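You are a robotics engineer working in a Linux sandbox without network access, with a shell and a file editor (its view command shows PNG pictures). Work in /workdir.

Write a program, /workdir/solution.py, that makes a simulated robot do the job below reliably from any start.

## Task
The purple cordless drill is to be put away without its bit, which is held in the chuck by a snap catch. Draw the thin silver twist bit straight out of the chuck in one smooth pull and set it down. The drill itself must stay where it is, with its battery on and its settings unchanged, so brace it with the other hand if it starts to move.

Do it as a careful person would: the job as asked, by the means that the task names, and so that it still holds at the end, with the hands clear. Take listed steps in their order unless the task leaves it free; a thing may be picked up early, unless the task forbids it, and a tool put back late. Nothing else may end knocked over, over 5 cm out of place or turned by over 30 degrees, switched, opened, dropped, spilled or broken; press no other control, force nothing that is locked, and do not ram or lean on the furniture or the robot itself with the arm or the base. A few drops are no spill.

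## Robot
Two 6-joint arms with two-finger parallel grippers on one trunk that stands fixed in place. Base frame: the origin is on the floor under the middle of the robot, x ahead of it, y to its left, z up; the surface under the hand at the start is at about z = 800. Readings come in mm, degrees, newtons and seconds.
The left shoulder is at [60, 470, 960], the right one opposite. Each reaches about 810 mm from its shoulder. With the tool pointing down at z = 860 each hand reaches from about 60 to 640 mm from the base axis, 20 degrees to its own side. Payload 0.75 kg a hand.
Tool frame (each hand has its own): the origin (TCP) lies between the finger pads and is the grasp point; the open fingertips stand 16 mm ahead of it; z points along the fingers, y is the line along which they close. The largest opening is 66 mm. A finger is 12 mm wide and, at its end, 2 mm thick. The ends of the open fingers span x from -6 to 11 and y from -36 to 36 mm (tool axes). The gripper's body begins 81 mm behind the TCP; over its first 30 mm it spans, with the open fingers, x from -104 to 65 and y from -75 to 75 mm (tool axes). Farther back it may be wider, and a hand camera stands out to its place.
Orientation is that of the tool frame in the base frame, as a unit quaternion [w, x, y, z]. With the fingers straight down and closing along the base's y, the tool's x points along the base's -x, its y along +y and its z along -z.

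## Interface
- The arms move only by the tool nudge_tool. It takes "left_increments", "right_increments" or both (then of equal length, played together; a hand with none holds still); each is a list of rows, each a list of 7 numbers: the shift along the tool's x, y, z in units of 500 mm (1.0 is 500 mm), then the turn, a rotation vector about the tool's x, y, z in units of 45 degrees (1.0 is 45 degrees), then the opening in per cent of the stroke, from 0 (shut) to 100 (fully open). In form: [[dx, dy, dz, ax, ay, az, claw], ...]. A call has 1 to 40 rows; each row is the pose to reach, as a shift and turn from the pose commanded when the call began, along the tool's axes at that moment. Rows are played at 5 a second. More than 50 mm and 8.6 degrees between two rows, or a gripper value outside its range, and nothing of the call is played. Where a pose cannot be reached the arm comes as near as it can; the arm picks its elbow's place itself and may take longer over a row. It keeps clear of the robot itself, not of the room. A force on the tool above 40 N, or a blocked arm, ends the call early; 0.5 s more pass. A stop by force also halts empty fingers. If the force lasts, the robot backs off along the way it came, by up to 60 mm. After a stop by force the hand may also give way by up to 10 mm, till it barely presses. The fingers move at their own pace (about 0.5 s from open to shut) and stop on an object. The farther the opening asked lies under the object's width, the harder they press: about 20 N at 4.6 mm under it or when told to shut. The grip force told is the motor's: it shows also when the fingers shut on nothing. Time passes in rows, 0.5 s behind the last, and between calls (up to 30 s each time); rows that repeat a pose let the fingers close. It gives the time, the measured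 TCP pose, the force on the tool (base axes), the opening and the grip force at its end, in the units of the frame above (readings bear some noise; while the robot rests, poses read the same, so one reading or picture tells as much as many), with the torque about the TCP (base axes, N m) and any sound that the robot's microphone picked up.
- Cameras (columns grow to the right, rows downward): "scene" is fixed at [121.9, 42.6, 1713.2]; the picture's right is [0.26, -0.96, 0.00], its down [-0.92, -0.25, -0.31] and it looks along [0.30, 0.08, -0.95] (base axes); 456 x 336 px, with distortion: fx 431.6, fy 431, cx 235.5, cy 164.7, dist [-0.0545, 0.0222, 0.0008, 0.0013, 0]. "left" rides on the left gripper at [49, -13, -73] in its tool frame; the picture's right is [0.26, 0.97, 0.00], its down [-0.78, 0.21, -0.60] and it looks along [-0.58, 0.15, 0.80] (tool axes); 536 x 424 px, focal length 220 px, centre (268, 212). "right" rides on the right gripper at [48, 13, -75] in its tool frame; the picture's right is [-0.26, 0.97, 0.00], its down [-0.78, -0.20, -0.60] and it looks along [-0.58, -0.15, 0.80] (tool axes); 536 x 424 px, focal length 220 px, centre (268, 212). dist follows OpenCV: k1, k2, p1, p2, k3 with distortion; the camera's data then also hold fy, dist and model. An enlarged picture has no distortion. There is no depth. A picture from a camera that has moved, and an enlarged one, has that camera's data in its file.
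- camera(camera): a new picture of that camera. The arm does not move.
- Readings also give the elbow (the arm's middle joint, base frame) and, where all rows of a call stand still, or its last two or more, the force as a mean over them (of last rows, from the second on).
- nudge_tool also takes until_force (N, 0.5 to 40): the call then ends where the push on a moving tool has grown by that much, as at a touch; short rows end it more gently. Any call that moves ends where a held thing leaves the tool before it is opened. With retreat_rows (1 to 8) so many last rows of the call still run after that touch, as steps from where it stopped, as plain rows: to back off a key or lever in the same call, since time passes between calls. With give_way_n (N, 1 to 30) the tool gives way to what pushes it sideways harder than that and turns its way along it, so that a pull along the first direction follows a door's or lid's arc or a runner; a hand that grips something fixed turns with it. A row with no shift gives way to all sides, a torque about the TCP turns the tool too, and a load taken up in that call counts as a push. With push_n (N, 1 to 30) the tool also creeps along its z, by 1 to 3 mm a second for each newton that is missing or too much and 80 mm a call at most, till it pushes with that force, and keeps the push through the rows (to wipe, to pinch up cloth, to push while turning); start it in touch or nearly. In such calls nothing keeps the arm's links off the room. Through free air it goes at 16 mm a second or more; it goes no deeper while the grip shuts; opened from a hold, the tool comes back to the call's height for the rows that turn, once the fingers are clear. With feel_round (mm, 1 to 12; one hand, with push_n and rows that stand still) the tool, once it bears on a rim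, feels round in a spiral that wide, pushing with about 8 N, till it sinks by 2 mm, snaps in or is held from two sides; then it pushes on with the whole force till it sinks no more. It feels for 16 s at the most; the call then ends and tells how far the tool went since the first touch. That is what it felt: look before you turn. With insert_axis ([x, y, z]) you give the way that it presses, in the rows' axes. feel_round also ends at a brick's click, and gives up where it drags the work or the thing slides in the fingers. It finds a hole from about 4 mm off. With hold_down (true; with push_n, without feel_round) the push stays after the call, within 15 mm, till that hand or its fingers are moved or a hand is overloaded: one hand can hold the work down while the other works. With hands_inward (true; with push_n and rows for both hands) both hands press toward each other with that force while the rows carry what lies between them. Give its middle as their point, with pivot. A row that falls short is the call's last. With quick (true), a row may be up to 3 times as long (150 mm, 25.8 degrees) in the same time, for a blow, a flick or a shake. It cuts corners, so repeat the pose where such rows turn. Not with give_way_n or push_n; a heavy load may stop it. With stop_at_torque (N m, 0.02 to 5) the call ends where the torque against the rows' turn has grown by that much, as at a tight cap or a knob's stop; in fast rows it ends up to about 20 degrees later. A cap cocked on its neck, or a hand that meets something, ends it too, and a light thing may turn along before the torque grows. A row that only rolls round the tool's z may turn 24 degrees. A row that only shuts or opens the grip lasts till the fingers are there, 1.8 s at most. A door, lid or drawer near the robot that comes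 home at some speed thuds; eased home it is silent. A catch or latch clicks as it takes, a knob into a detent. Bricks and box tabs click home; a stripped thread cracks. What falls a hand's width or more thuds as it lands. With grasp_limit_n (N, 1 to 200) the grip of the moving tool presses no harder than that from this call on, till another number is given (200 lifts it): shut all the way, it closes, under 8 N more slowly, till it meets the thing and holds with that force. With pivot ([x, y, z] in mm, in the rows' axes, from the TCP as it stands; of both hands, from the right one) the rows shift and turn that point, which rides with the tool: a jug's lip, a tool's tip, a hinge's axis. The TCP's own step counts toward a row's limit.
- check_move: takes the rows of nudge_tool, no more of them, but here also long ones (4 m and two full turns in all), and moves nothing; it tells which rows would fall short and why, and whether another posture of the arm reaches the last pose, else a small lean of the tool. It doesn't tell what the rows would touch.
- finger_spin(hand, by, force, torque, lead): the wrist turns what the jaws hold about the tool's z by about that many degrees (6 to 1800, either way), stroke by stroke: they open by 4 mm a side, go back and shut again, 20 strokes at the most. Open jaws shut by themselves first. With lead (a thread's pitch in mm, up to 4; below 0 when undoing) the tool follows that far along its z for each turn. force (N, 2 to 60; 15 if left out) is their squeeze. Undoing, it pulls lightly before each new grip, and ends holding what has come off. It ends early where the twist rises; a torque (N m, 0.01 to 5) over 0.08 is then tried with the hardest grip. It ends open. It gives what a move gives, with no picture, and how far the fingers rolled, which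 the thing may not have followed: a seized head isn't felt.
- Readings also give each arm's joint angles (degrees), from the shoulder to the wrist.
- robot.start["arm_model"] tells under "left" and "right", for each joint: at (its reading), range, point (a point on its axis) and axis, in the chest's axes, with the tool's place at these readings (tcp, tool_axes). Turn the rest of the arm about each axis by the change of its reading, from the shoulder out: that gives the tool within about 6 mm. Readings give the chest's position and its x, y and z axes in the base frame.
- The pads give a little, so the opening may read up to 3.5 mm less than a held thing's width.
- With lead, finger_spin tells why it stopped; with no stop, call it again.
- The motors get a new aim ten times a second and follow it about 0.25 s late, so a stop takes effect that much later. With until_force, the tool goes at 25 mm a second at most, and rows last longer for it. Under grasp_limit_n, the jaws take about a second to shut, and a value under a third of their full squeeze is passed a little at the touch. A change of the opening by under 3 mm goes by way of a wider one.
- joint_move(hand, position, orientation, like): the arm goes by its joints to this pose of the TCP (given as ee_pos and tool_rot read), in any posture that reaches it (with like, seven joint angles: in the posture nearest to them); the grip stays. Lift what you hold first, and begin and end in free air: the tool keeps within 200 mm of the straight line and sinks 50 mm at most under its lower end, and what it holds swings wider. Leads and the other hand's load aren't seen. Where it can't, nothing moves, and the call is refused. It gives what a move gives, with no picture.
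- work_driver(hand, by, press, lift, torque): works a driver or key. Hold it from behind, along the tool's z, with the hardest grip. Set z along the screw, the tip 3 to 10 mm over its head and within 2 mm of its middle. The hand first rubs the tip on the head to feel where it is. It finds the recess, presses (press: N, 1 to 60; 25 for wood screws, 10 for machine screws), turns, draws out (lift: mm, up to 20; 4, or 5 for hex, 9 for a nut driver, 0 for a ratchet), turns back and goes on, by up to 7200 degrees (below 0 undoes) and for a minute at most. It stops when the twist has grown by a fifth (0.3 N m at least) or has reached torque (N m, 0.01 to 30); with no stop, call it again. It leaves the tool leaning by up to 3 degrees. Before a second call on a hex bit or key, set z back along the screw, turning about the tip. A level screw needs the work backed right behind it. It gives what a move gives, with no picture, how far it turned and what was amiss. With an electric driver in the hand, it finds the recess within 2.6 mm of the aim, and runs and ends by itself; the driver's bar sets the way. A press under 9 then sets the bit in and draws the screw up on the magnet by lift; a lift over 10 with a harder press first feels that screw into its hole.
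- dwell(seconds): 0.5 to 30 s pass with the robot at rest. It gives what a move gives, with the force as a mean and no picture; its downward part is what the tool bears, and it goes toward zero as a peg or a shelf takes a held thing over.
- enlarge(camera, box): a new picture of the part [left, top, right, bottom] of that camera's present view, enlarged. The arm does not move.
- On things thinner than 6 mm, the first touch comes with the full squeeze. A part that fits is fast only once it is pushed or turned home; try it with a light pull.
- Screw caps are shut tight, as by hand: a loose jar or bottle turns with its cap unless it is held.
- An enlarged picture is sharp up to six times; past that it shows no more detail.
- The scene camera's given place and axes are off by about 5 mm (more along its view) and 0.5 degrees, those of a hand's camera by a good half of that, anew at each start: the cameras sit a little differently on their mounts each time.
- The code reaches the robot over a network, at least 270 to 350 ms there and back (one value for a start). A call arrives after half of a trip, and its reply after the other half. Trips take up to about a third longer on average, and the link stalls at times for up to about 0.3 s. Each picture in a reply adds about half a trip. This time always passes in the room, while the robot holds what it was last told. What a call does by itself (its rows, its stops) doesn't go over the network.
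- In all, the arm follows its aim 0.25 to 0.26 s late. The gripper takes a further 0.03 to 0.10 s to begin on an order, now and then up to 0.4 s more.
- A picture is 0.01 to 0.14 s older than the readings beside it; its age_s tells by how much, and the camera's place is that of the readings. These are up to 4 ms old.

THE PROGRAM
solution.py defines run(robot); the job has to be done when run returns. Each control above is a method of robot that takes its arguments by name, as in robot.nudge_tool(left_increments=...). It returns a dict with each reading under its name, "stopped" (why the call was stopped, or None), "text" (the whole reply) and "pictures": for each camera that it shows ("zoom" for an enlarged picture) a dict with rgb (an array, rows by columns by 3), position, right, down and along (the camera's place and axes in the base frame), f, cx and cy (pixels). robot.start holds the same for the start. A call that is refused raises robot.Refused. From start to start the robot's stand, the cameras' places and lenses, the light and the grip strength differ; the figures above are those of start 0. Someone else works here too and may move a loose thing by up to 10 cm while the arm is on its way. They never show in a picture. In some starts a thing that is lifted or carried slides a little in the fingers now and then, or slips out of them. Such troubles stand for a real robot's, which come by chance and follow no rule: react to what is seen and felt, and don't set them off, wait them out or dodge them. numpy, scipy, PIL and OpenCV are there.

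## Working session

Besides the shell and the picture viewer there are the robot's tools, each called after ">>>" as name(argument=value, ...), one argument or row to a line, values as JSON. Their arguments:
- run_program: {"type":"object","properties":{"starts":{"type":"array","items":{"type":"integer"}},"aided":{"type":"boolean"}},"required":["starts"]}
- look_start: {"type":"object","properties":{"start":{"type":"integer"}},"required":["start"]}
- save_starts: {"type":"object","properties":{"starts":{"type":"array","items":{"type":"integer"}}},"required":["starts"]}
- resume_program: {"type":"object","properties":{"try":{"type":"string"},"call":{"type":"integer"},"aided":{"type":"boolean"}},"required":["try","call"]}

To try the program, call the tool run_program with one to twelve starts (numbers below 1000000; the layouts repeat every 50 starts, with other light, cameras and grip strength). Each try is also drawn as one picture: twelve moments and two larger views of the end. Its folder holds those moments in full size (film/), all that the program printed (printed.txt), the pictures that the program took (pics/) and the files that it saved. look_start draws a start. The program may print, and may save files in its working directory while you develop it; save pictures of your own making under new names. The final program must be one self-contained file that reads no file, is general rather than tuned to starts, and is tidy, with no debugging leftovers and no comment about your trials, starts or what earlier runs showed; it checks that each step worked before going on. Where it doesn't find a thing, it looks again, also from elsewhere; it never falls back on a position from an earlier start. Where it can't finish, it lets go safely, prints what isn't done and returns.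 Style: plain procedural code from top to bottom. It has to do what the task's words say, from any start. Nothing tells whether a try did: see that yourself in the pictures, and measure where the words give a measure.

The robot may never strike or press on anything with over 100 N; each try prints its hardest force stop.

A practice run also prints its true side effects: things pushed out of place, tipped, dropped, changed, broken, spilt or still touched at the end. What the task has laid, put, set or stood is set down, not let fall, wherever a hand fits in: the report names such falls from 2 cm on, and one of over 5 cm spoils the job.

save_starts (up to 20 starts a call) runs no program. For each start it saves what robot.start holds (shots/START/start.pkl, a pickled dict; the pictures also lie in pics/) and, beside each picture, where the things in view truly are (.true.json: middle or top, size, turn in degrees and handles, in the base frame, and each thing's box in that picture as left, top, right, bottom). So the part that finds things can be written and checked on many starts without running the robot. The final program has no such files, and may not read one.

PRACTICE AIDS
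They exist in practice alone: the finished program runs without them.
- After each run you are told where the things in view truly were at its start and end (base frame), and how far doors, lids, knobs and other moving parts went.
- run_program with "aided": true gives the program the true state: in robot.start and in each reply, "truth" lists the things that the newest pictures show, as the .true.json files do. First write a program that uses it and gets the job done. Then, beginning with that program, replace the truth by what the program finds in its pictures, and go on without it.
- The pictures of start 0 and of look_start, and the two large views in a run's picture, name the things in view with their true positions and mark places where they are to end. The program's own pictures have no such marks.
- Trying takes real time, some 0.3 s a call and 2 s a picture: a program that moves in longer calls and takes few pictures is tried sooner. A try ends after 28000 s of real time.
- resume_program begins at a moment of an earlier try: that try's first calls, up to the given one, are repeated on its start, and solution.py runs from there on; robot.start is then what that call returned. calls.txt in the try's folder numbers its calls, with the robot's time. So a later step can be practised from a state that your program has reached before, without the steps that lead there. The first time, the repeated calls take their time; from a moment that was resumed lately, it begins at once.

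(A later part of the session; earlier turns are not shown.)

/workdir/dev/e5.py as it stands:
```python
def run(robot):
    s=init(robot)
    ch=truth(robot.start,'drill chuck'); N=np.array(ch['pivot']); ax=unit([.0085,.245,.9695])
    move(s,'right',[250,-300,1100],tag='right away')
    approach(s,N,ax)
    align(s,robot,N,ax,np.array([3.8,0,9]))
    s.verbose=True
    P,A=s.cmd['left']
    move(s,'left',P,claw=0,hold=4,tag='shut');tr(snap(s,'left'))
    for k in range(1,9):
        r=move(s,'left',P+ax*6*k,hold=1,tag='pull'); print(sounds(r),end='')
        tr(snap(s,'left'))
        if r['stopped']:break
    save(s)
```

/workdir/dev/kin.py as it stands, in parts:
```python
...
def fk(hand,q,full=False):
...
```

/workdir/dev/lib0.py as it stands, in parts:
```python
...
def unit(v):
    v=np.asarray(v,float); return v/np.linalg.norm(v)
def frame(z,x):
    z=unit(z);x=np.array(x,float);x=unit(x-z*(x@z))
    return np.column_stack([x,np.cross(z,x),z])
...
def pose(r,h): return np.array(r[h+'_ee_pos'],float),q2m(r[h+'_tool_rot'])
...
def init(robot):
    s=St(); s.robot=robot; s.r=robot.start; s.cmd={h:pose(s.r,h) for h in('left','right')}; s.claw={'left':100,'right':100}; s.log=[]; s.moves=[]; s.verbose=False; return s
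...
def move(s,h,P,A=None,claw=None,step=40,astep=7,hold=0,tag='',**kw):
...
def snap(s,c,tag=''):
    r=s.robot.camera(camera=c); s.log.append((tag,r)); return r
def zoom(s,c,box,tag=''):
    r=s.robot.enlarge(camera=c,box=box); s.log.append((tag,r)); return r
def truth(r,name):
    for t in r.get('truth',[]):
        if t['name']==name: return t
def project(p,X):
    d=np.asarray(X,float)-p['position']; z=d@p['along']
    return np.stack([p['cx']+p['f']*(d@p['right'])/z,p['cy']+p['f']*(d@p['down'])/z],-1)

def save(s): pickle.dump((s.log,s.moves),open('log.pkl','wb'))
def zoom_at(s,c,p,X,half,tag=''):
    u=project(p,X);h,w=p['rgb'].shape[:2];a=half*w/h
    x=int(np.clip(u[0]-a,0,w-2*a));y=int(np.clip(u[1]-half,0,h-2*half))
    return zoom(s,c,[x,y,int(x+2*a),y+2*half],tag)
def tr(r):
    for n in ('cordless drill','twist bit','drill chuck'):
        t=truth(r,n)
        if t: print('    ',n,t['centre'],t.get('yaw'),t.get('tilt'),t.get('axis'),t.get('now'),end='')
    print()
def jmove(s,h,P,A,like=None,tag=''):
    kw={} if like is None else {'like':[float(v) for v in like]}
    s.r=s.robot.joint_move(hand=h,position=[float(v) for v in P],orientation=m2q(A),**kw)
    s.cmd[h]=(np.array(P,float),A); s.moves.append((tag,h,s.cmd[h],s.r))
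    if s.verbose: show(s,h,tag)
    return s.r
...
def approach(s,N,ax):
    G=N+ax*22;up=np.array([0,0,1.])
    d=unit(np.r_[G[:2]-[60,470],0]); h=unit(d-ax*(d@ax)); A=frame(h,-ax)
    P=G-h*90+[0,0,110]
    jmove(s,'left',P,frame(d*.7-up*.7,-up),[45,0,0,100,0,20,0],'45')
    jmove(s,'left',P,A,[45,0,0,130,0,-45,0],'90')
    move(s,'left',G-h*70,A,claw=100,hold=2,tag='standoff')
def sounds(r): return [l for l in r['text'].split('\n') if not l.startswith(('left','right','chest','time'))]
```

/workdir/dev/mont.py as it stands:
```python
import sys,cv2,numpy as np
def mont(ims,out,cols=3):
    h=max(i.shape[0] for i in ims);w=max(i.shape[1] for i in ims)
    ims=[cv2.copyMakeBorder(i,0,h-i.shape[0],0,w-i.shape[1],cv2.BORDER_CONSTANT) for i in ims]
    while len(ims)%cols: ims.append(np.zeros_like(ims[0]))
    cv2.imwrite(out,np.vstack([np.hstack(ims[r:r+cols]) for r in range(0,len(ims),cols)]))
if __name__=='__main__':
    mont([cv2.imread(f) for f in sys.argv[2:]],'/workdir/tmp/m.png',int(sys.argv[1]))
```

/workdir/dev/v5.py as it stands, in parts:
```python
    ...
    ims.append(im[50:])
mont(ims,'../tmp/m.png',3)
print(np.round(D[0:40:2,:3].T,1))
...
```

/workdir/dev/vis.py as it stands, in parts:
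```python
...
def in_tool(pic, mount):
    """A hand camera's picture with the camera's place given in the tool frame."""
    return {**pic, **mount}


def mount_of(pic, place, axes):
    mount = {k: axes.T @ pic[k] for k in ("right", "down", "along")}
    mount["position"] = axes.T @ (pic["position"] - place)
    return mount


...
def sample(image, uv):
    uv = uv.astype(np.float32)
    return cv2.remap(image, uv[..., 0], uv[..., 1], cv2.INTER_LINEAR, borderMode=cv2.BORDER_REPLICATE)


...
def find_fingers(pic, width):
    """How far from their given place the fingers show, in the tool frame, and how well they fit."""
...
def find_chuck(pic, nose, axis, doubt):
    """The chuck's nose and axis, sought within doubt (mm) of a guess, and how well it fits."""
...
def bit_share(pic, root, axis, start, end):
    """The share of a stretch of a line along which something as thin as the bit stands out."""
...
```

```bash
cd /workdir/dev; python3 - <<'E'
s=open('lib0.py').read()
s=s.replace("""    jmove(s,'left',P,A,[45,0,0,130,0,-45,0],'90')
""","""    jmove(s,'left',P,frame(d,-up),[45,0,0,130,0,-20,0],'90')
    jmove(s,'left',P,A,[45,0,0,130,0,-45,0],'90')
""")
open('lib0.py','w').write(s)
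E
cat lib0.py vis.py e5.py > ../solution.py
```

```text
(no output)
```

>>> run_program(
  starts=[5],
  aided=true,
)

```text
start 5: the program ran to its end; ended at 38 s after 32 calls; force stops 0; side effects: drill bit is still touched; picture: runs/011_start5/film.png
truly, at the start (base frame, mm): drill chuck middle [466.0, 90.0, 963.0], turned to -0.0 degrees (shut 0.0, open 360.0); drill clutch ring middle [465.0, 83.0, 933.0], turned to 300.0 degrees (shut 0.0, open 300.0); drill trigger middle [466.0, 121.0, 897.0], slid to -0.0 (shut 0.0, open 8.0); drill direction switch middle [470.0, 100.0, 887.0], slid to -4.0 (shut -4.0, open 4.0); drill gear switch middle [464.0, 37.0, 898.0], slid to 0.0 (shut 0.0, open 10.0); cordless drill middle [465.0, 123.0, 862.0], turned -92.0 degrees; drill battery middle [470.0, 239.0, 859.0], turned -92.0 degrees; battery latch middle [508.0, 234.0, 889.0], turned to -0.0 degrees (shut 0.0, open 10.0); guitar tone knob middle [620.0, -133.0, 853.0], turned to 150.0 degrees (shut 0.0, open 300.0); guitar volume knob middle [648.0, -149.0, 853.0], turned to 0.0 degrees (shut 0.0, open 300.0)
truly, at the end (base frame, mm): drill chuck middle [470.0, 95.0, 968.0], turned to -2.2 degrees (shut 0.0, open 360.0); twist bit middle [470.0, 106.0, 1005.0], turned -92.0 degrees; drill clutch ring middle [470.0, 86.0, 938.0], turned to 300.0 degrees (shut 0.0, open 300.0); drill trigger middle [470.0, 124.0, 901.0], slid to -0.0 (shut 0.0, open 8.0); drill gear switch middle [470.0, 39.0, 905.0], slid to 0.0 (shut 0.0, open 10.0); cordless drill middle [469.0, 125.0, 866.0], turned -90.0 degrees; battery latch middle [509.0, 238.0, 890.0], turned to -0.0 degrees (shut 0.0, open 10.0); drill battery middle [470.0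, 241.0, 859.0], turned -90.0 degrees; guitar tone knob middle [620.0, -133.0, 853.0], turned to 150.0 degrees (shut 0.0, open 300.0); guitar volume knob middle [648.0, -149.0, 853.0], turned to 0.0 degrees (shut 0.0, open 300.0); pickup selector switch middle [677.0, -163.0, 858.0], turned to -28.0 degrees (shut -28.0, open 28.0); parts tray middle [772.0, 224.0, 820.0], turned -93.0 degrees
truly, parts that move: drill chuck turns from 0 (shut) to 360 (open) degrees: -0 at the start, -2.2 to -0 on the way, -2.2 at the end; drill clutch ring turns from 0 (shut) to 300 (open) degrees: 300 at the start, 300 to 300 on the way, 300 at the end; drill trigger slides from 0 (shut) to 8 (open) mm: -0 at the start, -0 to -0 on the way, -0 at the end; drill direction switch slides from -4 (shut) to 4 (open) mm: -4 at the start, -4 to -4 on the way, -4 at the end; drill gear switch slides from 0 (shut) to 10 (open) mm: 0 at the start, 0 to 0 on the way, 0 at the end; battery latch turns from 0 (shut) to 10 (open) degrees: -0 at the start, -0 to -0 on the way, -0 at the end; guitar tone knob turns from 0 (shut) to 300 (open) degrees: 150 at the start, 150 to 150 on the way, 150 at the end; guitar volume knob turns from 0 (shut) to 300 (open) degrees: 0 at the start, 0 to 0 on the way, 0 at the end
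.1  -2.9 -18.1] rot err [ 1.   1.3 -0.5] F [5.2, -5.4, -8.6] w 2.8 32.5 q [ 41.  20.   0. 123.   0. -62.   9.] stop None
[]     cordless drill [466.0, 123.0, 862.0] -92.0 14 None None     twist bit [467.0, 100.0, 1001.0] -92.0 14 None None     drill chuck [467.0, 90.0, 963.0] None None [0.01, 0.24, 0.97] -0.4
pull t=27.6 left pos [ 467.9  118.6 1012.5] err [ -0.1  -4.4 -23.7] rot err [ 1.5  1.9 -0.5] F [5.7, -7.5, -12.2] w 2.8 33.3 q [ 41.  20.   0. 123.   1. -61.   9.] stop None
[]     cordless drill [466.0, 123.0, 862.0] -92.0 14 None None     twist bit [467.0, 100.0, 1001.0] -92.0 14 None None     drill chuck [467.0, 90.0, 963.0] None None [0.01, 0.24, 0.97] -0.5
pull t=29.4 left pos [ 467.9  118.6 1012.6] err [ -0.2  -5.8 -29.4] rot err [ 2.1  2.3 -0.5] F [6.5, -10.0, -14.3] w 2.8 32.9 q [ 41.  19.   0. 123.   0. -60.   9.] stop None
[]     cordless drill [466.0, 123.0, 862.0] -92.0 14 None None     twist bit [467.0, 100.0, 1001.0] -92.0 14 None None     drill chuck [467.0, 90.0, 963.0] None None [0.01, 0.24, 0.97] -0.8
pull t=31.2 left pos [ 467.7  118.6 1012.8] err [ -0.4  -7.3 -35. ] rot err [ 2.5  3.  -0.6] F [8.9, -11.6, -18.9] w 2.8 32.9 q [ 41.  19.   0. 123.   0. -58.   9.] stop None
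[]     cordless drill [466.0, 123.0, 862.0] -92.0 14 None None     twist bit [467.0, 100.0, 1001.0] -93.0 14 None None     drill chuck [466.0, 90.0, 963.0] None None [0.01, 0.24, 0.97] -1.0
pull t=33.0 left pos [ 468.1  120.1 1014. ] err [ -0.1  -7.3 -39.6] rot err [ 3.   3.4 -0.8] F [11.8, -15.2, -21.6] w 2.8 32.7 q [ 40.  18.   0. 123.  -0. -57.   9.] stop None
[]     cordless drill [467.0, 123.0, 863.0] -91.0 15 None None     twist bit [468.0, 101.0, 1002.0] -92.0 15 None None     drill chuck [467.0, 91.0, 965.0] None None [0.0, 0.25, 0.97] -1.2
pull t=34.9 left pos [ 469.6  122.6 1015.9] err [  1.4  -6.2 -43.5] rot err [ 3.1  3.9 -0.4] F [12.2, -14.0, -22.6] w 2.8 33.2 q [ 40.  18.   0. 123.  -0. -56.  10.] stop None
[]     cordless drill [468.0, 124.0, 865.0] -90.0 15 None None     twist bit [469.0, 104.0, 1004.0] -92.0 15 None None     drill chuck [469.0, 94.0, 967.0] None None [0.0, 0.27, 0.96] -1.5
pull t=36.8 left pos [ 470.4  124.9 1017.6] err [  2.1  -5.4 -47.7] rot err [ 3.4  4.4 -0.2] F [14.3, -12.9, -24.1] w 2.8 32.8 q [ 40.  17.   0. 123.  -0. -55.  10.] stop None
[]     cordless drill [469.0, 125.0, 866.0] -90.0 16 None None     twist bit [470.0, 106.0, 1005.0] -92.0 16 None None     drill chuck [470.0, 95.0, 968.0] None None [0.0, 0.28, 0.96] -2.1
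```

```bash
cd /workdir; head -14 runs/011_start5/printed.txt | grep -v "^\[\]\|^   " | cut -c1-170; cd dev; cat > v6.py <<'E'
from lib0 import *
import kin
np.set_printoptions(precision=2)
def jac(h,q):
    P,A=kin.fk(h,q);J=[]
    for j in (0,1,3,4,5,6):
        q2=np.array(q,float);q2[j]+=.01;p,a=kin.fk(h,q2);J.append(np.r_[(p-P)/1000,Rot.from_matrix(a@A.T).as_rotvec()]/np.radians(.01))
    return np.array(J).T
log,moves=pickle.load(open('../runs/011_start5/log.pkl','rb'))
X=[];Y=[]
for tag,h,(P,A),r in moves[1:]:
    p,a=pose(r,h);J=jac(h,r[h+'_joint angles'])
    dq=np.linalg.solve(J,np.r_[(P-p)/1000,Rot.from_matrix(A@a.T).as_rotvec()])
    tau=J.T@np.r_[r[h+'_wrist_force'],r[h+'_ft_torque']]
    print(tag,np.degrees(dq),tau)
    if tag=='pull':X.append(dq);Y.append(tau)
X=np.array(X);Y=np.array(Y)
print([np.polyfit(X[:,j],-Y[:,j],1) for j in range(6)])
E
python3 v6.py
```

```text
fingers [-0.6 -3.4  5.5] 1.0
chuck [-7.9 12.  60.3] [-1.6 -1.4] 0.9642857142857143 1.0 [473.2 109.3 989.9]
chuck [-2.2  0.1 46.3] [-0.1 -0.5] 0.9107142857142857 0.9583333333333334 [473.8 109.4 990. ]
chuck [ 0.2 -0.2 19. ] [-0.   0.1] 0.8392857142857143 1.0 [473.1 109.  990.4]
chuck [-0.4 -0.6 -0.1] [0.  0.1] 0.7857142857142857 1.0 [472.8 108.2 990.7]
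chuck [-0.5 -0.7 -0.6] [0. 0.] 0.7857142857142857 1.0 [472.8 108.1 990.7]
shut t=22.0 left pos [ 466.7  118.8 1011.9] err [-1.2  0.3 -6.8] rot err [ 0.6  0.8 -0.2] F [-8.3, 5.3, 5.0] w 2.8 33.7 q [ 41.  21.   0. 123.   1. -63.   9.] stop None
pull t=24.0 left pos [ 467.1  118.8 1011.9] err [ -0.8  -1.2 -12.6] rot err [ 0.5  0.9 -0.3] F [-3.9, 1.6, -3.9] w 2.8 33.0 q [ 41.  21.   0. 123.   1. -63.   9.] stop No
pull t=25.9 left pos [ 467.9  118.6 1012.3] err [ -0.1  -2.9 -18.1] rot err [ 1.   1.3 -0.5] F [5.2, -5.4, -8.6] w 2.8 32.5 q [ 41.  20.   0. 123.   0. -62.   9.] stop No
pull t=27.6 left pos [ 467.9  118.6 1012.5] err [ -0.1  -4.4 -23.7] rot err [ 1.5  1.9 -0.5] F [5.7, -7.5, -12.2] w 2.8 33.3 q [ 41.  20.   0. 123.   1. -61.   9.] stop N
45 [ 0.03 -1.93  0.09 -0.51 -0.41  0.09] [ 0.25 -0.22 -5.09  0.24 -2.93  0.12]
90 [-0.08 -1.72  0.28 -0.49 -0.74  0.43] [-0.93  2.74 -1.89  0.14  0.39 -0.04]
90 [ 0.1  -0.07  0.12  0.06 -0.3   0.43] [-0.76 -2.96 -3.33  0.05 -1.19 -0.09]
standoff [-0.06 -0.18 -0.3  -0.07 -0.37  0.26] [ 0.55 -2.74 -0.6  -0.16 -0.96 -0.  ]
servo [ 0.07 -0.26 -0.49  0.22 -0.41 -0.09] [ 0.35 -3.36  0.9  -0.05 -1.3   0.01]
servo [ 0.07  0.05 -0.8   0.4  -0.45 -0.24] [ 0.31 -3.3   0.75 -0.07 -1.6   0.01]
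servo [-0.04 -0.11 -0.7   0.14 -0.23 -0.18] [ 0.41 -3.03  1.17 -0.08 -1.52  0.01]
servo [ 0.17 -0.3  -0.53  0.56 -0.19 -0.44] [-0.15 -2.84  0.81  0.02 -1.44 -0.05]
shut [-0.01 -0.38 -0.41  0.17 -0.17 -0.19] [ 0.73 -3.05  0.28 -0.2  -1.17  0.02]
pull [-0.09 -1.44 -0.21  0.19  0.66 -0.3 ] [ 0.62  1.49  1.89 -0.12  0.24  0.04]
pull [-0.1  -2.07  0.03  0.43  0.33 -0.35] [ 0.46  4.53  1.21 -0.21  1.44 -0.03]
pull [-0.31 -2.6   0.1   0.14  0.02 -0.2 ] [ 1.    6.65  2.31 -0.22  2.27  0.1 ]
pull [-0.44 -3.22  0.19  0.12 -0.12  0.01] [ 1.67  7.85  2.61 -0.41  2.68  0.09]
pull [-0.64 -3.75  0.23 -0.08 -0.36  0.03] [ 1.52 10.51  3.82 -0.36  3.67  0.12]
pull [-0.46 -4.14  0.16  0.41 -0.54 -0.13] [ 2.04 12.19  3.92 -0.55  4.25  0.12]
pull [-0.41 -4.52  0.13 -0.   -0.58 -0.13] [ 1.41 12.75  4.5  -0.3   4.43  0.16]
pull [-0.35 -4.81 -0.   -0.18 -0.74 -0.13] [ 0.36 13.68  5.02 -0.01  4.77  0.15]
[array([140.91,  -0.27]), array([204.65,   3.15]), array([-194.68,   -2.89]), array([18.7 ,  0.23]), array([188.55,  -2.42]), array([-17.94,  -0.14])]
```

```bash
cd /workdir/dev; cat > e6.py <<'E'
def run(robot):
    s=init(robot); s.verbose=True
    ch=truth(robot.start,'drill chuck'); N=np.array(ch['pivot']); ax=unit([.0085,.245,.9695]);up=np.array([0,0,1.])
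    move(s,'left',[300,420,1100],tag='left away')
    r=snap(s,'scene'); zoom_at(s,'scene',r['pictures']['scene'],N+[0,40,-120],70)
    M=N-ax*135
    d=unit(np.r_[M[:2]-[60,-470],0])
    def F(p): return frame(d*np.cos(np.radians(p))-up*np.sin(np.radians(p)),-up-d*.1)
    jmove(s,'right',M-d*170+up*170,F(55),[55,20,0,80,0,50,0],'55')
    snap(s,'right')
    jmove(s,'right',M-d*150+up*110,F(22),[55,20,0,80,0,-20,0],'22')
    snap(s,'right')
    for b in (130,70):
        move(s,'right',M-F(22)[:,2]*b,hold=2,tag=str(b))
        snap(s,'right')
    A=frame([.82,0,-.57],-up)
    move(s,'left',N+[-170,60,20],A,hold=2,tag='side')
    snap(s,'left')
    A=frame([.9,0,-.42],-up)
    move(s,'left',N+[-130,60,-60],A,hold=2,tag='side')
    r=snap(s,'left')
    save(s)
E
cat lib0.py vis.py e6.py > ../solution.py
```

```text
(no output)
```

>>> run_program(
  starts=[4],
  aided=true,
)

```text
start 4: the program ran to its end; ended at 19 s after 15 calls; force stops 0; side effects: none; picture: runs/012_start4/film.png
truly, at the start (base frame, mm): drill chuck middle [465.0, 140.0, 963.0], turned to -0.0 degrees (shut 0.0, open 360.0); twist bit middle [466.0, 150.0, 1001.0], turned -92.0 degrees; drill gear switch middle [464.0, 87.0, 898.0], slid to 0.0 (shut 0.0, open 10.0); drill clutch ring middle [465.0, 133.0, 933.0], turned to 300.0 degrees (shut 0.0, open 300.0); drill trigger middle [466.0, 171.0, 897.0], slid to -0.0 (shut 0.0, open 8.0); drill direction switch middle [470.0, 150.0, 887.0], slid to -4.0 (shut -4.0, open 4.0); cordless drill middle [465.0, 173.0, 862.0], turned -92.0 degrees; battery latch middle [508.0, 285.0, 889.0], turned to -0.0 degrees (shut 0.0, open 10.0); drill battery middle [470.0, 289.0, 859.0], turned -92.0 degrees; guitar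 tone knob middle [620.0, -83.0, 853.0], turned to 150.0 degrees (shut 0.0, open 300.0); guitar volume knob middle [648.0, -99.0, 853.0], turned to 0.0 degrees (shut 0.0, open 300.0)
truly, at the end (base frame, mm): drill chuck middle [465.0, 140.0, 963.0], turned to -0.0 degrees (shut 0.0, open 360.0); drill gear switch middle [464.0, 87.0, 898.0], slid to 0.0 (shut 0.0, open 10.0); drill clutch ring middle [465.0, 133.0, 933.0], turned to 300.0 degrees (shut 0.0, open 300.0); drill direction switch middle [470.0, 150.0, 887.0], slid to -4.0 (shut -4.0, open 4.0); cordless drill middle [465.0, 173.0, 862.0], turned -92.0 degrees; drill trigger middle [466.0, 171.0, 897.0], slid to -0.0 (shut 0.0, open 8.0); twist bit middle [466.0, 150.0, 1001.0], turned -92.0 degrees; drill battery middle [470.0, 289.0, 859.0], turned -92.0 degrees; battery latch middle [508.0, 285.0, 889.0], turned to -0.0 degrees (shut 0.0, open 10.0); guitar tone knob middle [620.0, -83.0, 853.0], turned to 150.0 degrees (shut 0.0, open 300.0); guitar volume knob middle [648.0, -99.0, 853.0], turned to 0.0 degrees (shut 0.0, open 300.0); pickup selector switch middle [678.0, -113.0, 858.0], turned to -28.0 degrees (shut -28.0, open 28.0); parts tray middle [772.0, 274.0, 820.0], turned -93.0 degrees; electric guitar middle [1016.0, -198.0, 829.0], turned -30.0 degrees; ash test board middle [640.0, 520.0, 821.0], turned 0.0 degrees
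truly, parts that move: drill chuck turns from 0 (shut) to 360 (open) degrees: -0 at the start, -0 to -0 on the way, -0 at the end; drill gear switch slides from 0 (shut) to 10 (open) mm: 0 at the start, 0 to 0 on the way, 0 at the end; drill clutch ring turns from 0 (shut) to 300 (open) degrees: 300 at the start, 300 to 300 on the way, 300 at the end; drill trigger slides from 0 (shut) to 8 (open) mm: -0 at the start, -0 to -0 on the way, -0 at the end; drill direction switch slides from -4 (shut) to 4 (open) mm: -4 at the start, -4 to -4 on the way, -4 at the end; battery latch turns from 0 (shut) to 10 (open) degrees: -0 at the start, -0 to -0 on the way, -0 at the end; guitar tone knob turns from 0 (shut) to 300 (open) degrees: 150 at the start, 150 to 150 on the way, 150 at the end; guitar volume knob turns from 0 (shut) to 300 (open) degrees: 0 at the start, 0 to 0 on the way, 0 at the end
left away t=2.0 left pos [ 303.6  418.7 1097.8] err [ 3.6 -1.3 -2.2] rot err [-0.3  0.8 -0.1] F [12.8, -2.8, 7.4] w 66.2 0.0 q [ 12. -20.   0. 103.   0.  98.  12.] stop None
55 t=5.2 right pos [ 368.   -22.6 1008. ] err [ -0.1   2.3 -23.1] rot err [-2.1  1.6 -0.1] F [11.2, 16.5, 2.8] w 65.9 0.0 q [55. 16.  0. 84.  0. 47.  0.] stop None
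22 t=8.0 right pos [379.2  -8.2 967.8] err [-0.3  0.2 -3.3] rot err [-0.5  0.4  0.1] F [2.6, 1.5, 6.6] w 65.9 0.1 q [ 55.  16.   0. 112.  -0. -16.   0.] stop None
130 t=10.1 right pos [394.2  13.2 901.5] err [-2.1 -2.6 -8.3] rot err [-1.2  0.8  0.1] F [-7.9, -11.0, 5.1] w 65.9 0.0 q [ 55.  28.   0. 107.  -0. -22.   0.] stop None
70 t=12.3 right pos [426.1  60.  877.8] err [-1.8 -1.6 -9.5] rot err [-0.9  0.6  0.1] F [-9.8, -14.7, 3.4] w 65.9 0.0 q [ 55.  39.   0.  92.  -0. -18.   0.] stop None
side t=15.6 left pos [ 297.4  207.4 1014.4] err [ 1.4 -0.6  2.4] rot err [-1.  -0.4 -0. ] F [2.6, -0.7, 4.9] w 66.2 0.0 q [ 74. -10.   0. 128. -64.  62. 107.] stop None
side t=17.9 left pos [335.6 203.2 937.7] err [-0.4 -4.8  5.7] rot err [-0.9 -0.  -0.1] F [-1.0, -2.6, 6.3] w 66.2 0.1 q [ 70.   6.   0. 134. -88.  58. 136.] stop None
```

```bash
cd /workdir; ls runs/012_start4/pics/*.png | grep -v 000_; python3 dev/mont.py 3 $(ls runs/012_start4/pics/*.png | grep -v "000_\|scene" | sed 3d)
```

```text
runs/012_start4/pics/002_scene.png
runs/012_start4/pics/003_zoom.png
runs/012_start4/pics/005_right.png
runs/012_start4/pics/008_right.png
runs/012_start4/pics/010_right.png
runs/012_start4/pics/012_right.png
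runs/012_start4/pics/015_left.png
runs/012_start4/pics/017_left.png
```

View /workdir/tmp/m.png

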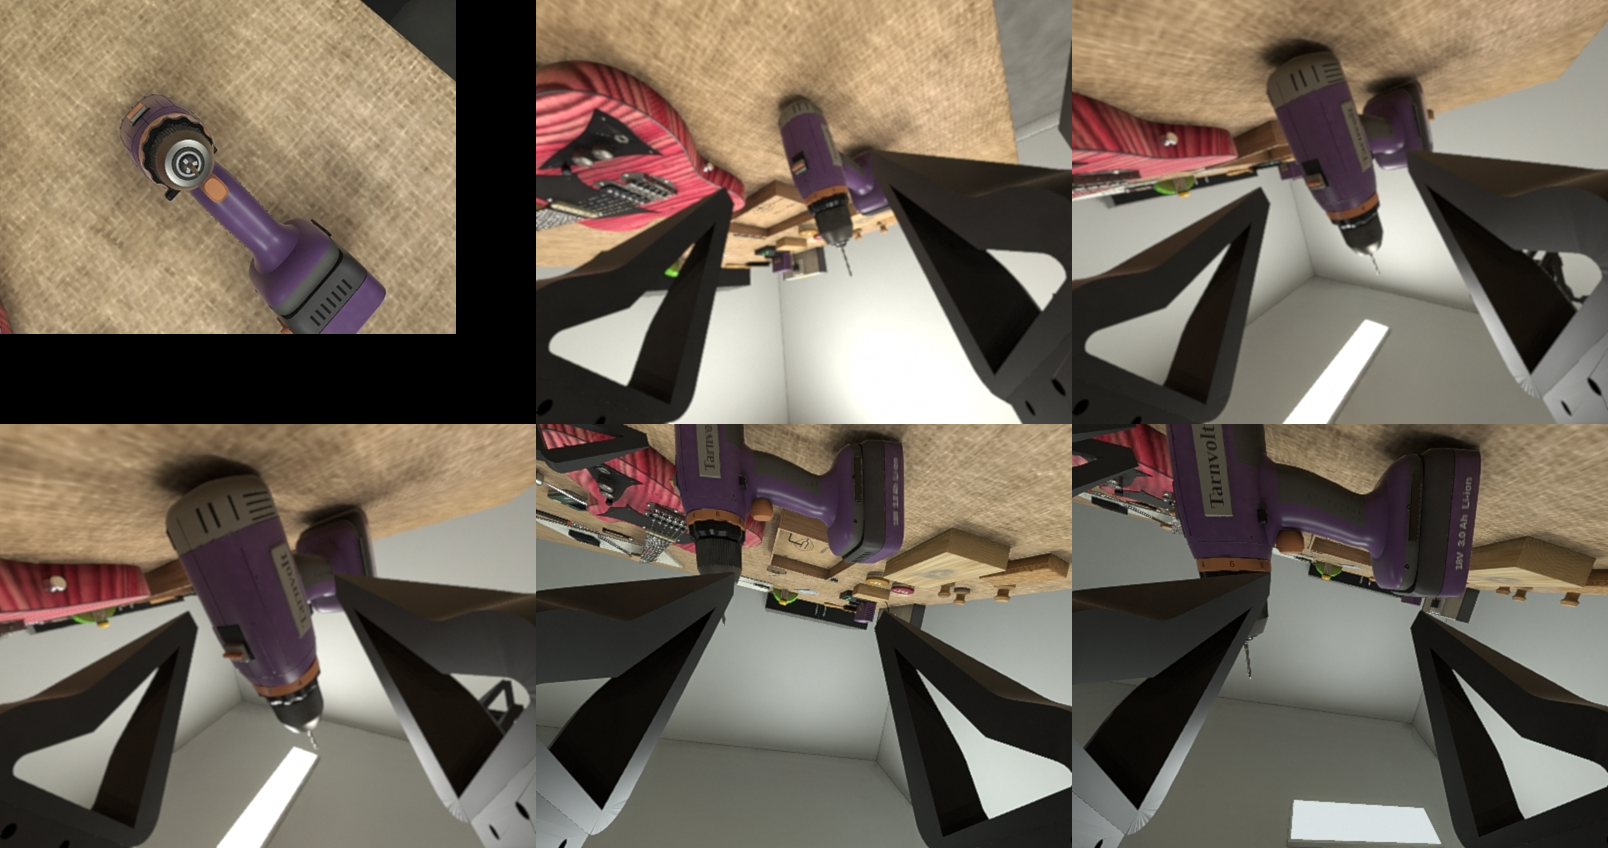

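```bash
cd /workdir/dev; cat > v7.py <<'E'
exec(open('lib0.py').read());exec(open('vis.py').read())
from mont import mont
log,moves=pickle.load(open('../runs/012_start4/log.pkl','rb'))
N0=np.array([466,148,992.]);ax=unit([.0085,.245,.9695]);b=unit(np.array([.034,.969,-.245]));b=unit(b-ax*(b@ax));c=np.cross(b,ax)
P=[list(r['pictures'].values())[0] for t,r in log]
def ortho(p,N,a,u,name,R=((-210,40),(-50,210)),k=2.5):
    t=np.arange(R[0][1],R[0][0],-1/k);s=np.arange(R[1][0],R[1][1],1/k)
    X=N+t[:,None,None]*a+s[None,:,None]*u
    im=sample(p['rgb'][:,:,::-1].copy(),project(p,X));im=np.clip(im*1.4,0,255).astype(np.uint8)
    for v in range(-200,41,20):
        y=int((R[0][1]-v)*k);cv2.line(im,(0,y),(im.shape[1],y),(0,255,0) if v%100==0 else (90,140,90),1);cv2.putText(im,str(v),(0,y),0,.35,(255,255,255))
    for v in range(-40,R[1][1],20):
        x=int((v-R[1][0])*k);cv2.line(im,(x,0),(x,im.shape[0]),(0,255,0) if v%100==0 else (90,140,90),1);cv2.putText(im,str(v),(x,10),0,.35,(255,255,255))
    return im
ims=[]
for i in (2,4):
    p=P[i];n,a,sh=find_chuck(p,N0,ax,20);print(n-N0,np.degrees(a-ax),sh,np.linalg.norm(np.cross(p['position']-n,a)))
    ims.append(ortho(p,n,a,unit(np.cross(a,p['position']-n)),'',((-210,40),(-50,50))))
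ims.append(ortho(P[7],N0,ax,b,''));ims.append(ortho(P[6],N0,ax,b,''))
cv2.imwrite('../tmp/m.png',np.hstack(ims))
E
python3 v7.py
```

```text
[ 8.3 -4.3 -3. ] [ 2.2  0.3 -0.1] 1.0 284.1898245130898
[18.3 -6.3 -1.8] [ 3.2  5.7 -1.9] 0.8928571428571429 202.2364533667057
```

View /workdir/tmp/m.png

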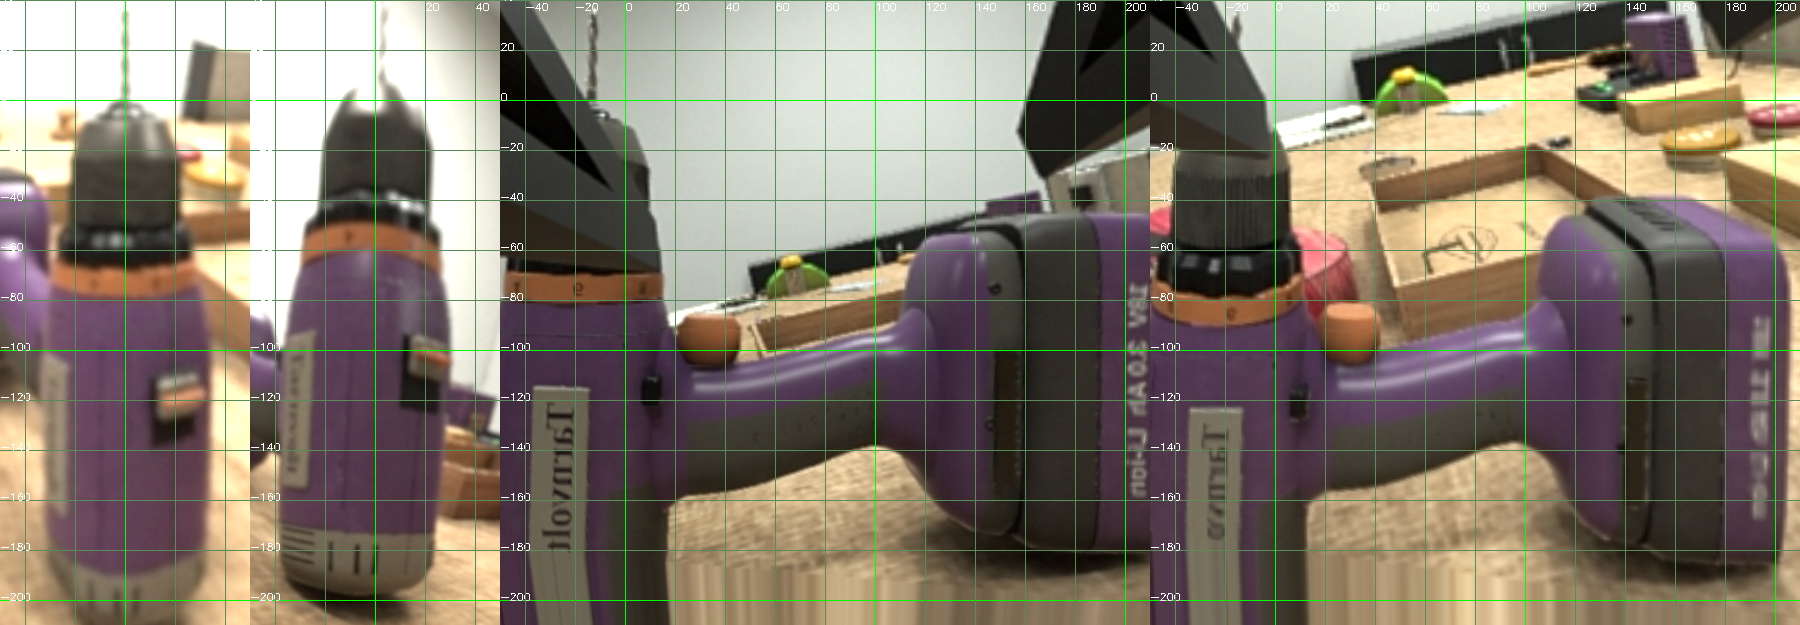

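```bash
cd /workdir/dev; cat >> lib0.py <<'E'
UP=np.array([0,0,1.])
SH={'left':np.array([60,470,960.]),'right':np.array([60,-470,960.])}
def radial(h,P): return unit((P-SH[h])*[1,1,0])
def pitched(d,p,x=None):
    z=d*np.cos(np.radians(p))-UP*np.sin(np.radians(p))
    return frame(z,-UP-d*.3 if x is None else x)
def align_r(s,robot,N,ax,GRIP,pitch,backs=(45,18,0,0,0)):
    mount=mount_of(robot.start['pictures']['right'],*pose(robot.start,'right'))
    box=[106,10,406,247];d=None;doubt=30
    for k,back in enumerate(backs):
        pic=zoom(s,'right',box)['pictures']['zoom'];p=in_tool(pic,mount)
        if d is None:
            d,sh=find_fingers(p,s.r['right_gripper_width']);print('fingers',d,sh);mount['position']=mount['position']-d;p=in_tool(pic,mount)
        P,A=pose(s.r,'right')
        n,a,sh=find_chuck(p,A.T@(N-P),A.T@ax,doubt);doubt=10
        N=P+A@n;g=n+a*21
        print('chuck',g-GRIP,np.degrees(a[1:]),round(sh,2),round(bit_share(p,n,a,3,30),2),N)
        if k==len(backs)-1:break
        An=pitched(radial('right',P+A@g),pitch,-A@a)
        want=P+A@g-An@(GRIP+[0,0,back]);cp,cA=s.cmd['right']
        move(s,'right',cp+want-P,An,claw=100 if back>20 else 35,hold=2,step=15,tag='servo')
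    s.mount=mount
    return N
E
cat > e7.py <<'E'
def run(robot):
    s=init(robot)
    ch=truth(robot.start,'drill chuck'); N=np.array(ch['pivot']); ax=unit([.0085,.245,.9695])
    u=unit(ax*[1,1,0]);v=np.cross(u,UP)
    H=N+u*62;H[2]=875
    A=pitched(v,22)
    move(s,'right',[250,-250,1100],tag='right away')
    move(s,'left',H-v*150+UP*160,pitched(v,50),tag='l1')
    move(s,'left',H-v*90+UP*45,A,hold=2,tag='l2');snap(s,'left')
    s.verbose=True
    T=H+A[:,2]*5-A[:,0]*13
    move(s,'left',T+UP*25,claw=0,hold=2,tag='l3');snap(s,'left')
    for dz in (8,0,-8,-16,-24):
        move(s,'left',T+UP*dz,hold=1,tag='press')
    tr(snap(s,'left'))
    s.verbose=False
    G=N+ax*21;d=radial('right',G);P=G-d*110+UP*70
    jmove(s,'right',P-d*30,pitched(d,55),[55,20,0,80,0,50,0],'55')
    jmove(s,'right',P,pitched(d,25),[55,20,0,80,0,10,0],'55')
    jmove(s,'right',P,pitched(d,-4),[55,20,0,80,0,-20,0],'55')
    move(s,'right',G-d*75,pitched(d,-4,-ax),hold=2,tag='standoff')
    align_r(s,robot,N,ax,np.array([3.8,0,9]),-4)
    s.verbose=True
    P,A=s.cmd['right']
    move(s,'right',P,claw=0,hold=4,tag='shut');tr(snap(s,'right'))
    for k in range(2,10):
        r=move(s,'right',P+ax*10*k,hold=1,tag='pull'); print(sounds(r),r['left_wrist_force'],end='')
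        tr(snap(s,'right'))
        if r['stopped']:break
    snap(s,'scene')
    save(s)
E
cat lib0.py vis.py e7.py > ../solution.py
```

```text
(no output)
```

>>> run_program(
  starts=[1],
  aided=true,
)

```text
start 1: the program ran to its end; ended at 54 s after 44 calls; force stops 0; side effects: drill bit is still touched; drill is still touched; picture: runs/013_start1/film.png
truly, at the start (base frame, mm): drill chuck middle [415.0, 40.0, 963.0], turned to -0.0 degrees (shut 0.0, open 360.0); twist bit middle [416.0, 50.0, 1001.0], turned -92.0 degrees; drill clutch ring middle [415.0, 33.0, 933.0], turned to 300.0 degrees (shut 0.0, open 300.0); drill trigger middle [416.0, 71.0, 897.0], slid to -0.0 (shut 0.0, open 8.0); drill gear switch middle [414.0, -13.0, 898.0], slid to 0.0 (shut 0.0, open 10.0); drill direction switch middle [420.0, 50.0, 887.0], slid to -4.0 (shut -4.0, open 4.0); cordless drill middle [415.0, 73.0, 862.0], turned -92.0 degrees; battery latch middle [458.0, 184.0, 889.0], turned to -0.0 degrees (shut 0.0, open 10.0); drill battery middle [420.0, 189.0, 859.0], turned -92.0 degrees; guitar tone knob middle [570.0, -183.0, 853.0], turned to 150.0 degrees (shut 0.0, open 300.0); guitar volume knob middle [598.0, -199.0, 853.0], turned to 0.0 degrees (shut 0.0, open 300.0)
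truly, at the end (base frame, mm): drill chuck middle [447.0, 46.0, 970.0], turned to -14.6 degrees (shut 0.0, open 360.0); twist bit middle [450.0, 56.0, 1007.0], turned -99.0 degrees; drill trigger middle [439.0, 74.0, 902.0], slid to -0.0 (shut 0.0, open 8.0); cordless drill middle [435.0, 74.0, 868.0], turned -84.0 degrees; drill direction switch middle [444.0, 53.0, 893.0], slid to -4.0 (shut -4.0, open 4.0); drill clutch ring middle [446.0, 37.0, 939.0], turned to 300.0 degrees (shut 0.0, open 300.0); battery latch middle [467.0, 191.0, 888.0], turned to -0.0 degrees (shut 0.0, open 10.0); drill battery middle [426.0, 190.0, 862.0], turned -84.0 degrees; drill gear switch middle [446.0, -10.0, 906.0], slid to 0.0 (shut 0.0, open 10.0); parts tray middle [722.0, 174.0, 820.0], turned -93.0 degrees; ash test board middle [590.0, 420.0, 821.0], turned 0.0 degrees; electric guitar middle [966.0, -298.0, 829.0], turned -30.0 degrees
truly, parts that move: drill chuck turns from 0 (shut) to 360 (open) degrees: -0 at the start, -14.6 to -0 on the way, -14.6 at the end; drill clutch ring turns from 0 (shut) to 300 (open) degrees: 300 at the start, 300 to 300 on the way, 300 at the end; drill trigger slides from 0 (shut) to 8 (open) mm: -0 at the start, -0 to -0 on the way, -0 at the end; drill gear switch slides from 0 (shut) to 10 (open) mm: 0 at the start, 0 to 0 on the way, 0 at the end; drill direction switch slides from -4 (shut) to 4 (open) mm: -4 at the start, -4 to -4 on the way, -4 at the end; battery latch turns from 0 (shut) to 10 (open) degrees: -0 at the start, -0 to -0 on the way, -0 at the end; guitar tone knob turns from 0 (shut) to 300 (open) degrees: 150 at the start, 150 to 150 on the way, 150 at the end; guitar volume knob turns from 0 (shut) to 300 (open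) degrees: 0 at the start, 0 to 0 on the way, 0 at the end
] [2.9, 6.6, 20.9]     cordless drill [426.0, 71.0, 864.0] -89.0 15 None None     twist bit [445.0, 45.0, 1001.0] -91.0 15 None None     drill chuck [440.0, 36.0, 964.0] None None [0.13, 0.23, 0.96] -1.8
pull t=42.7 right pos [ 453.8   40.5 1001.2] err [  6.7  -6.5 -49.4] rot err [-3.6  3.2 -0.7] F [-9.4, -18.3, -14.2] w 2.8 31.2 q [ 52.  31.   0.  96.   1. -36.  -6.] stop None
[] [4.4, 6.1, 21.1]     cordless drill [427.0, 71.0, 864.0] -88.0 15 None None     twist bit [447.0, 47.0, 1001.0] -91.0 15 None None     drill chuck [442.0, 38.0, 964.0] None None [0.13, 0.23, 0.96] -2.6
pull t=44.6 right pos [ 456.1   42.3 1002.1] err [  8.9  -7.1 -58.2] rot err [-4.5  3.8 -0.8] F [-8.3, -17.8, -16.8] w 2.8 31.3 q [ 52.  31.   0.  95.   1. -34.  -6.] stop None
[] [4.5, 6.0, 21.9]     cordless drill [429.0, 72.0, 865.0] -88.0 16 None None     twist bit [449.0, 48.0, 1002.0] -91.0 16 None None     drill chuck [444.0, 39.0, 965.0] None None [0.13, 0.24, 0.96] -3.3
pull t=46.5 right pos [ 457.4   44.3 1003.3] err [ 10.1  -7.6 -66.7] rot err [-5.3  4.2 -1. ] F [-8.1, -18.1, -21.3] w 2.8 31.0 q [ 53.  31.   0.  94.   2. -32.  -7.] stop None
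[] [5.3, 6.1, 21.7]     cordless drill [430.0, 73.0, 866.0] -87.0 16 None None     twist bit [450.0, 50.0, 1003.0] -91.0 16 None None     drill chuck [445.0, 41.0, 966.0] None None [0.12, 0.25, 0.96] -4.4
pull t=48.4 right pos [ 458.3   46.9 1004.6] err [ 10.9  -7.4 -75.1] rot err [-6.2  4.5 -1. ] F [-7.3, -18.0, -23.3] w 2.8 30.8 q [ 53.  31.   0.  93.   2. -31.  -8.] stop None
[] [4.8, 5.8, 22.5]     cordless drill [432.0, 74.0, 867.0] -86.0 16 None None     twist bit [451.0, 53.0, 1004.0] -92.0 16 None None     drill chuck [447.0, 43.0, 967.0] None None [0.11, 0.26, 0.96] -5.9
pull t=50.5 right pos [ 458.7   50.2 1007.3] err [ 11.2  -6.6 -82.1] rot err [-7.   4.7 -1.1] F [-8.6, -20.1, -25.2] w 3.2 31.0 q [ 53.  31.   0.  92.   2. -29.  -8.] stop None
[] [6.1, 5.9, 23.5]     cordless drill [433.0, 74.0, 868.0] -85.0 17 None None     twist bit [451.0, 55.0, 1006.0] -100.0 17 None None     drill chuck [448.0, 44.0, 969.0] None None [0.09, 0.27, 0.96] -14.6
pull t=52.4 right pos [ 459.4   53.6 1009.9] err [ 11.8  -5.6 -89.2] rot err [-7.4  5.2 -0.9] F [-6.9, -17.7, -27.9] w 2.7 31.2 q [ 53.  31.   0.  91.   3. -27.  -8.] stop None
[] [5.8, 6.4, 24.7]     cordless drill [434.0, 74.0, 868.0] -84.0 17 None None     twist bit [451.0, 56.0, 1006.0] -100.0 17 None None     drill chuck [448.0, 45.0, 969.0] None None [0.08, 0.28, 0.96] -14.6
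```

```bash
cd /workdir; head -21 runs/013_start1/printed.txt | cut -c1-175 | sed 's/ None//g; s/cordless //'; python3 - <<'E'
import sys;sys.path.insert(0,'dev')
import cv2,glob
from mont import mont
f=sorted(glob.glob('runs/013_start1/pics/*_left.png'))[1:]
g=sorted(glob.glob('runs/013_start1/pics/*_right.png'))[1:]
mont([cv2.imread(x)[:300,60:476] for x in f+[g[0],g[-1]]]+[cv2.imread(sorted(glob.glob('runs/013_start1/pics/*scene.png'))[-1])[36:,20:436]],'tmp/m.png',3)
E
```

```text
l3 t=8.4 left pos [425.2 111.  911.7] err [-2.4  1.4  1.5] rot err [-0.5  0.1  0.1] F [-7.1, 10.7, 4.6] w 0.1 24.3 q [ 63.  26.   0. 110. -94.  54. 132.] stop
press t=10.3 left pos [425.9 109.6 895. ] err [-1.7 -0.   1.8] rot err [-0.3  0.2 -0.2] F [-5.6, 7.9, 4.6] w 0.1 24.5 q [ 63.  29.   0. 109. -96.  54. 135.] stop
press t=11.6 left pos [427.6 109.1 894. ] err [-0.  -0.5  8.8] rot err [-1.  -0.5 -0.1] F [-8.7, 11.7, 10.1] w 0.1 24.8 q [ 63.  29.   0. 109. -97.  55. 136.] stop
press t=12.9 left pos [429.8 108.9 894.3] err [ 2.2 -0.7 17.1] rot err [-1.6 -1.4 -0. ] F [-6.8, 12.8, 14.9] w 0.1 24.5 q [ 63.  30.   0. 109. -98.  55. 138.] stop
press t=14.2 left pos [432.  108.8 894.5] err [ 4.4 -0.8 25.3] rot err [-2.2 -2.1  0.1] F [-8.5, 16.6, 22.1] w 0.1 24.9 q [  62.   30.    0.  109. -100.   56.  139.] stop
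press t=15.5 left pos [435.1 108.2 895. ] err [ 7.5 -1.4 33.8] rot err [-2.7 -2.9  0.4] F [-8.5, 17.1, 26.5] w 0.1 24.8 q [  62.   31.    0.  109. -100.   56.  140.] stop
     drill [422.0, 72.0, 863.0] -90.0 15     twist bit [436.0, 46.0, 1001.0] -90.0 15     drill chuck [432.0, 37.0, 963.0] [0.1, 0.23, 0
fingers [0.5 0.8 4.4] 0.875
chuck [ 10.5 -24.1  62.2] [-1.1 17. ] 0.52 0.67 [432.   27.1 976.2]
chuck [ 3.1 -9.1 63.8] [-2.2 19.3] 0.93 1.0 [448.6  37.3 976.5]
chuck [-4.5 -0.5 17.1] [-0.2 18.7] 0.96 1.0 [448.6  38.2 978.3]
chuck [-2.4  0.3 -0.7] [ 0.1 18.6] 0.88 0.96 [448.5  38.5 979. ]
chuck [-2.6  0.2 -1.1] [ 0.  18.6] 0.88 0.96 [448.6  38.4 979.1]
shut t=36.8 right pos [ 446.3   37.7 1000.2] err [ -0.5   0.5 -11.7] rot err [-1.1  0.8  0.2] F [-6.0, -6.0, 4.7] w 2.8 31.0 q [ 53.  32.   0.  98.  -0. -42.  -5.] stop
     drill [423.0, 70.0, 863.0] -90.0 15     twist bit [438.0, 45.0, 1001.0] -91.0 15     drill chuck [434.0, 36.0, 963.0] [0.11, 0.23, 
pull t=38.8 right pos [ 450.2   37.9 1000. ] err [  3.2  -4.2 -31.2] rot err [-1.8  2.3 -0.4] F [-8.9, -15.8, -7.7] w 2.8 30.8 q [ 52.  32.   0.  98.   0. -40.  -5.] stop
[] [0.6, 6.9, 22.3]     drill [424.0, 71.0, 864.0] -90.0 15     twist bit [442.0, 44.0, 1000.0] -91.0 15     drill chuck [437.0, 36.0, 963.0]
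pull t=40.9 right pos [ 452.1   39.1 1000.6] err [  5.1  -5.4 -40.3] rot err [-2.6  2.8 -0.7] F [-10.2, -17.6, -10.8] w 2.8 30.9 q [ 52.  31.   0.  97.   0. -38.  -5.] stop No
[] [2.9, 6.6, 20.9]     drill [426.0, 71.0, 864.0] -89.0 15     twist bit [445.0, 45.0, 1001.0] -91.0 15     drill chuck [440.0, 36.0, 964.0]
pull t=42.7 right pos [ 453.8   40.5 1001.2] err [  6.7  -6.5 -49.4] rot err [-3.6  3.2 -0.7] F [-9.4, -18.3, -14.2] w 2.8 31.2 q [ 52.  31.   0.  96.   1. -36.  -6.] stop Non
[] [4.4, 6.1, 21.1]     drill [427.0, 71.0, 864.0] -88.0 15     twist bit [447.0, 47.0, 1001.0] -91.0 15     drill chuck [442.0, 38.0, 964.0]
```

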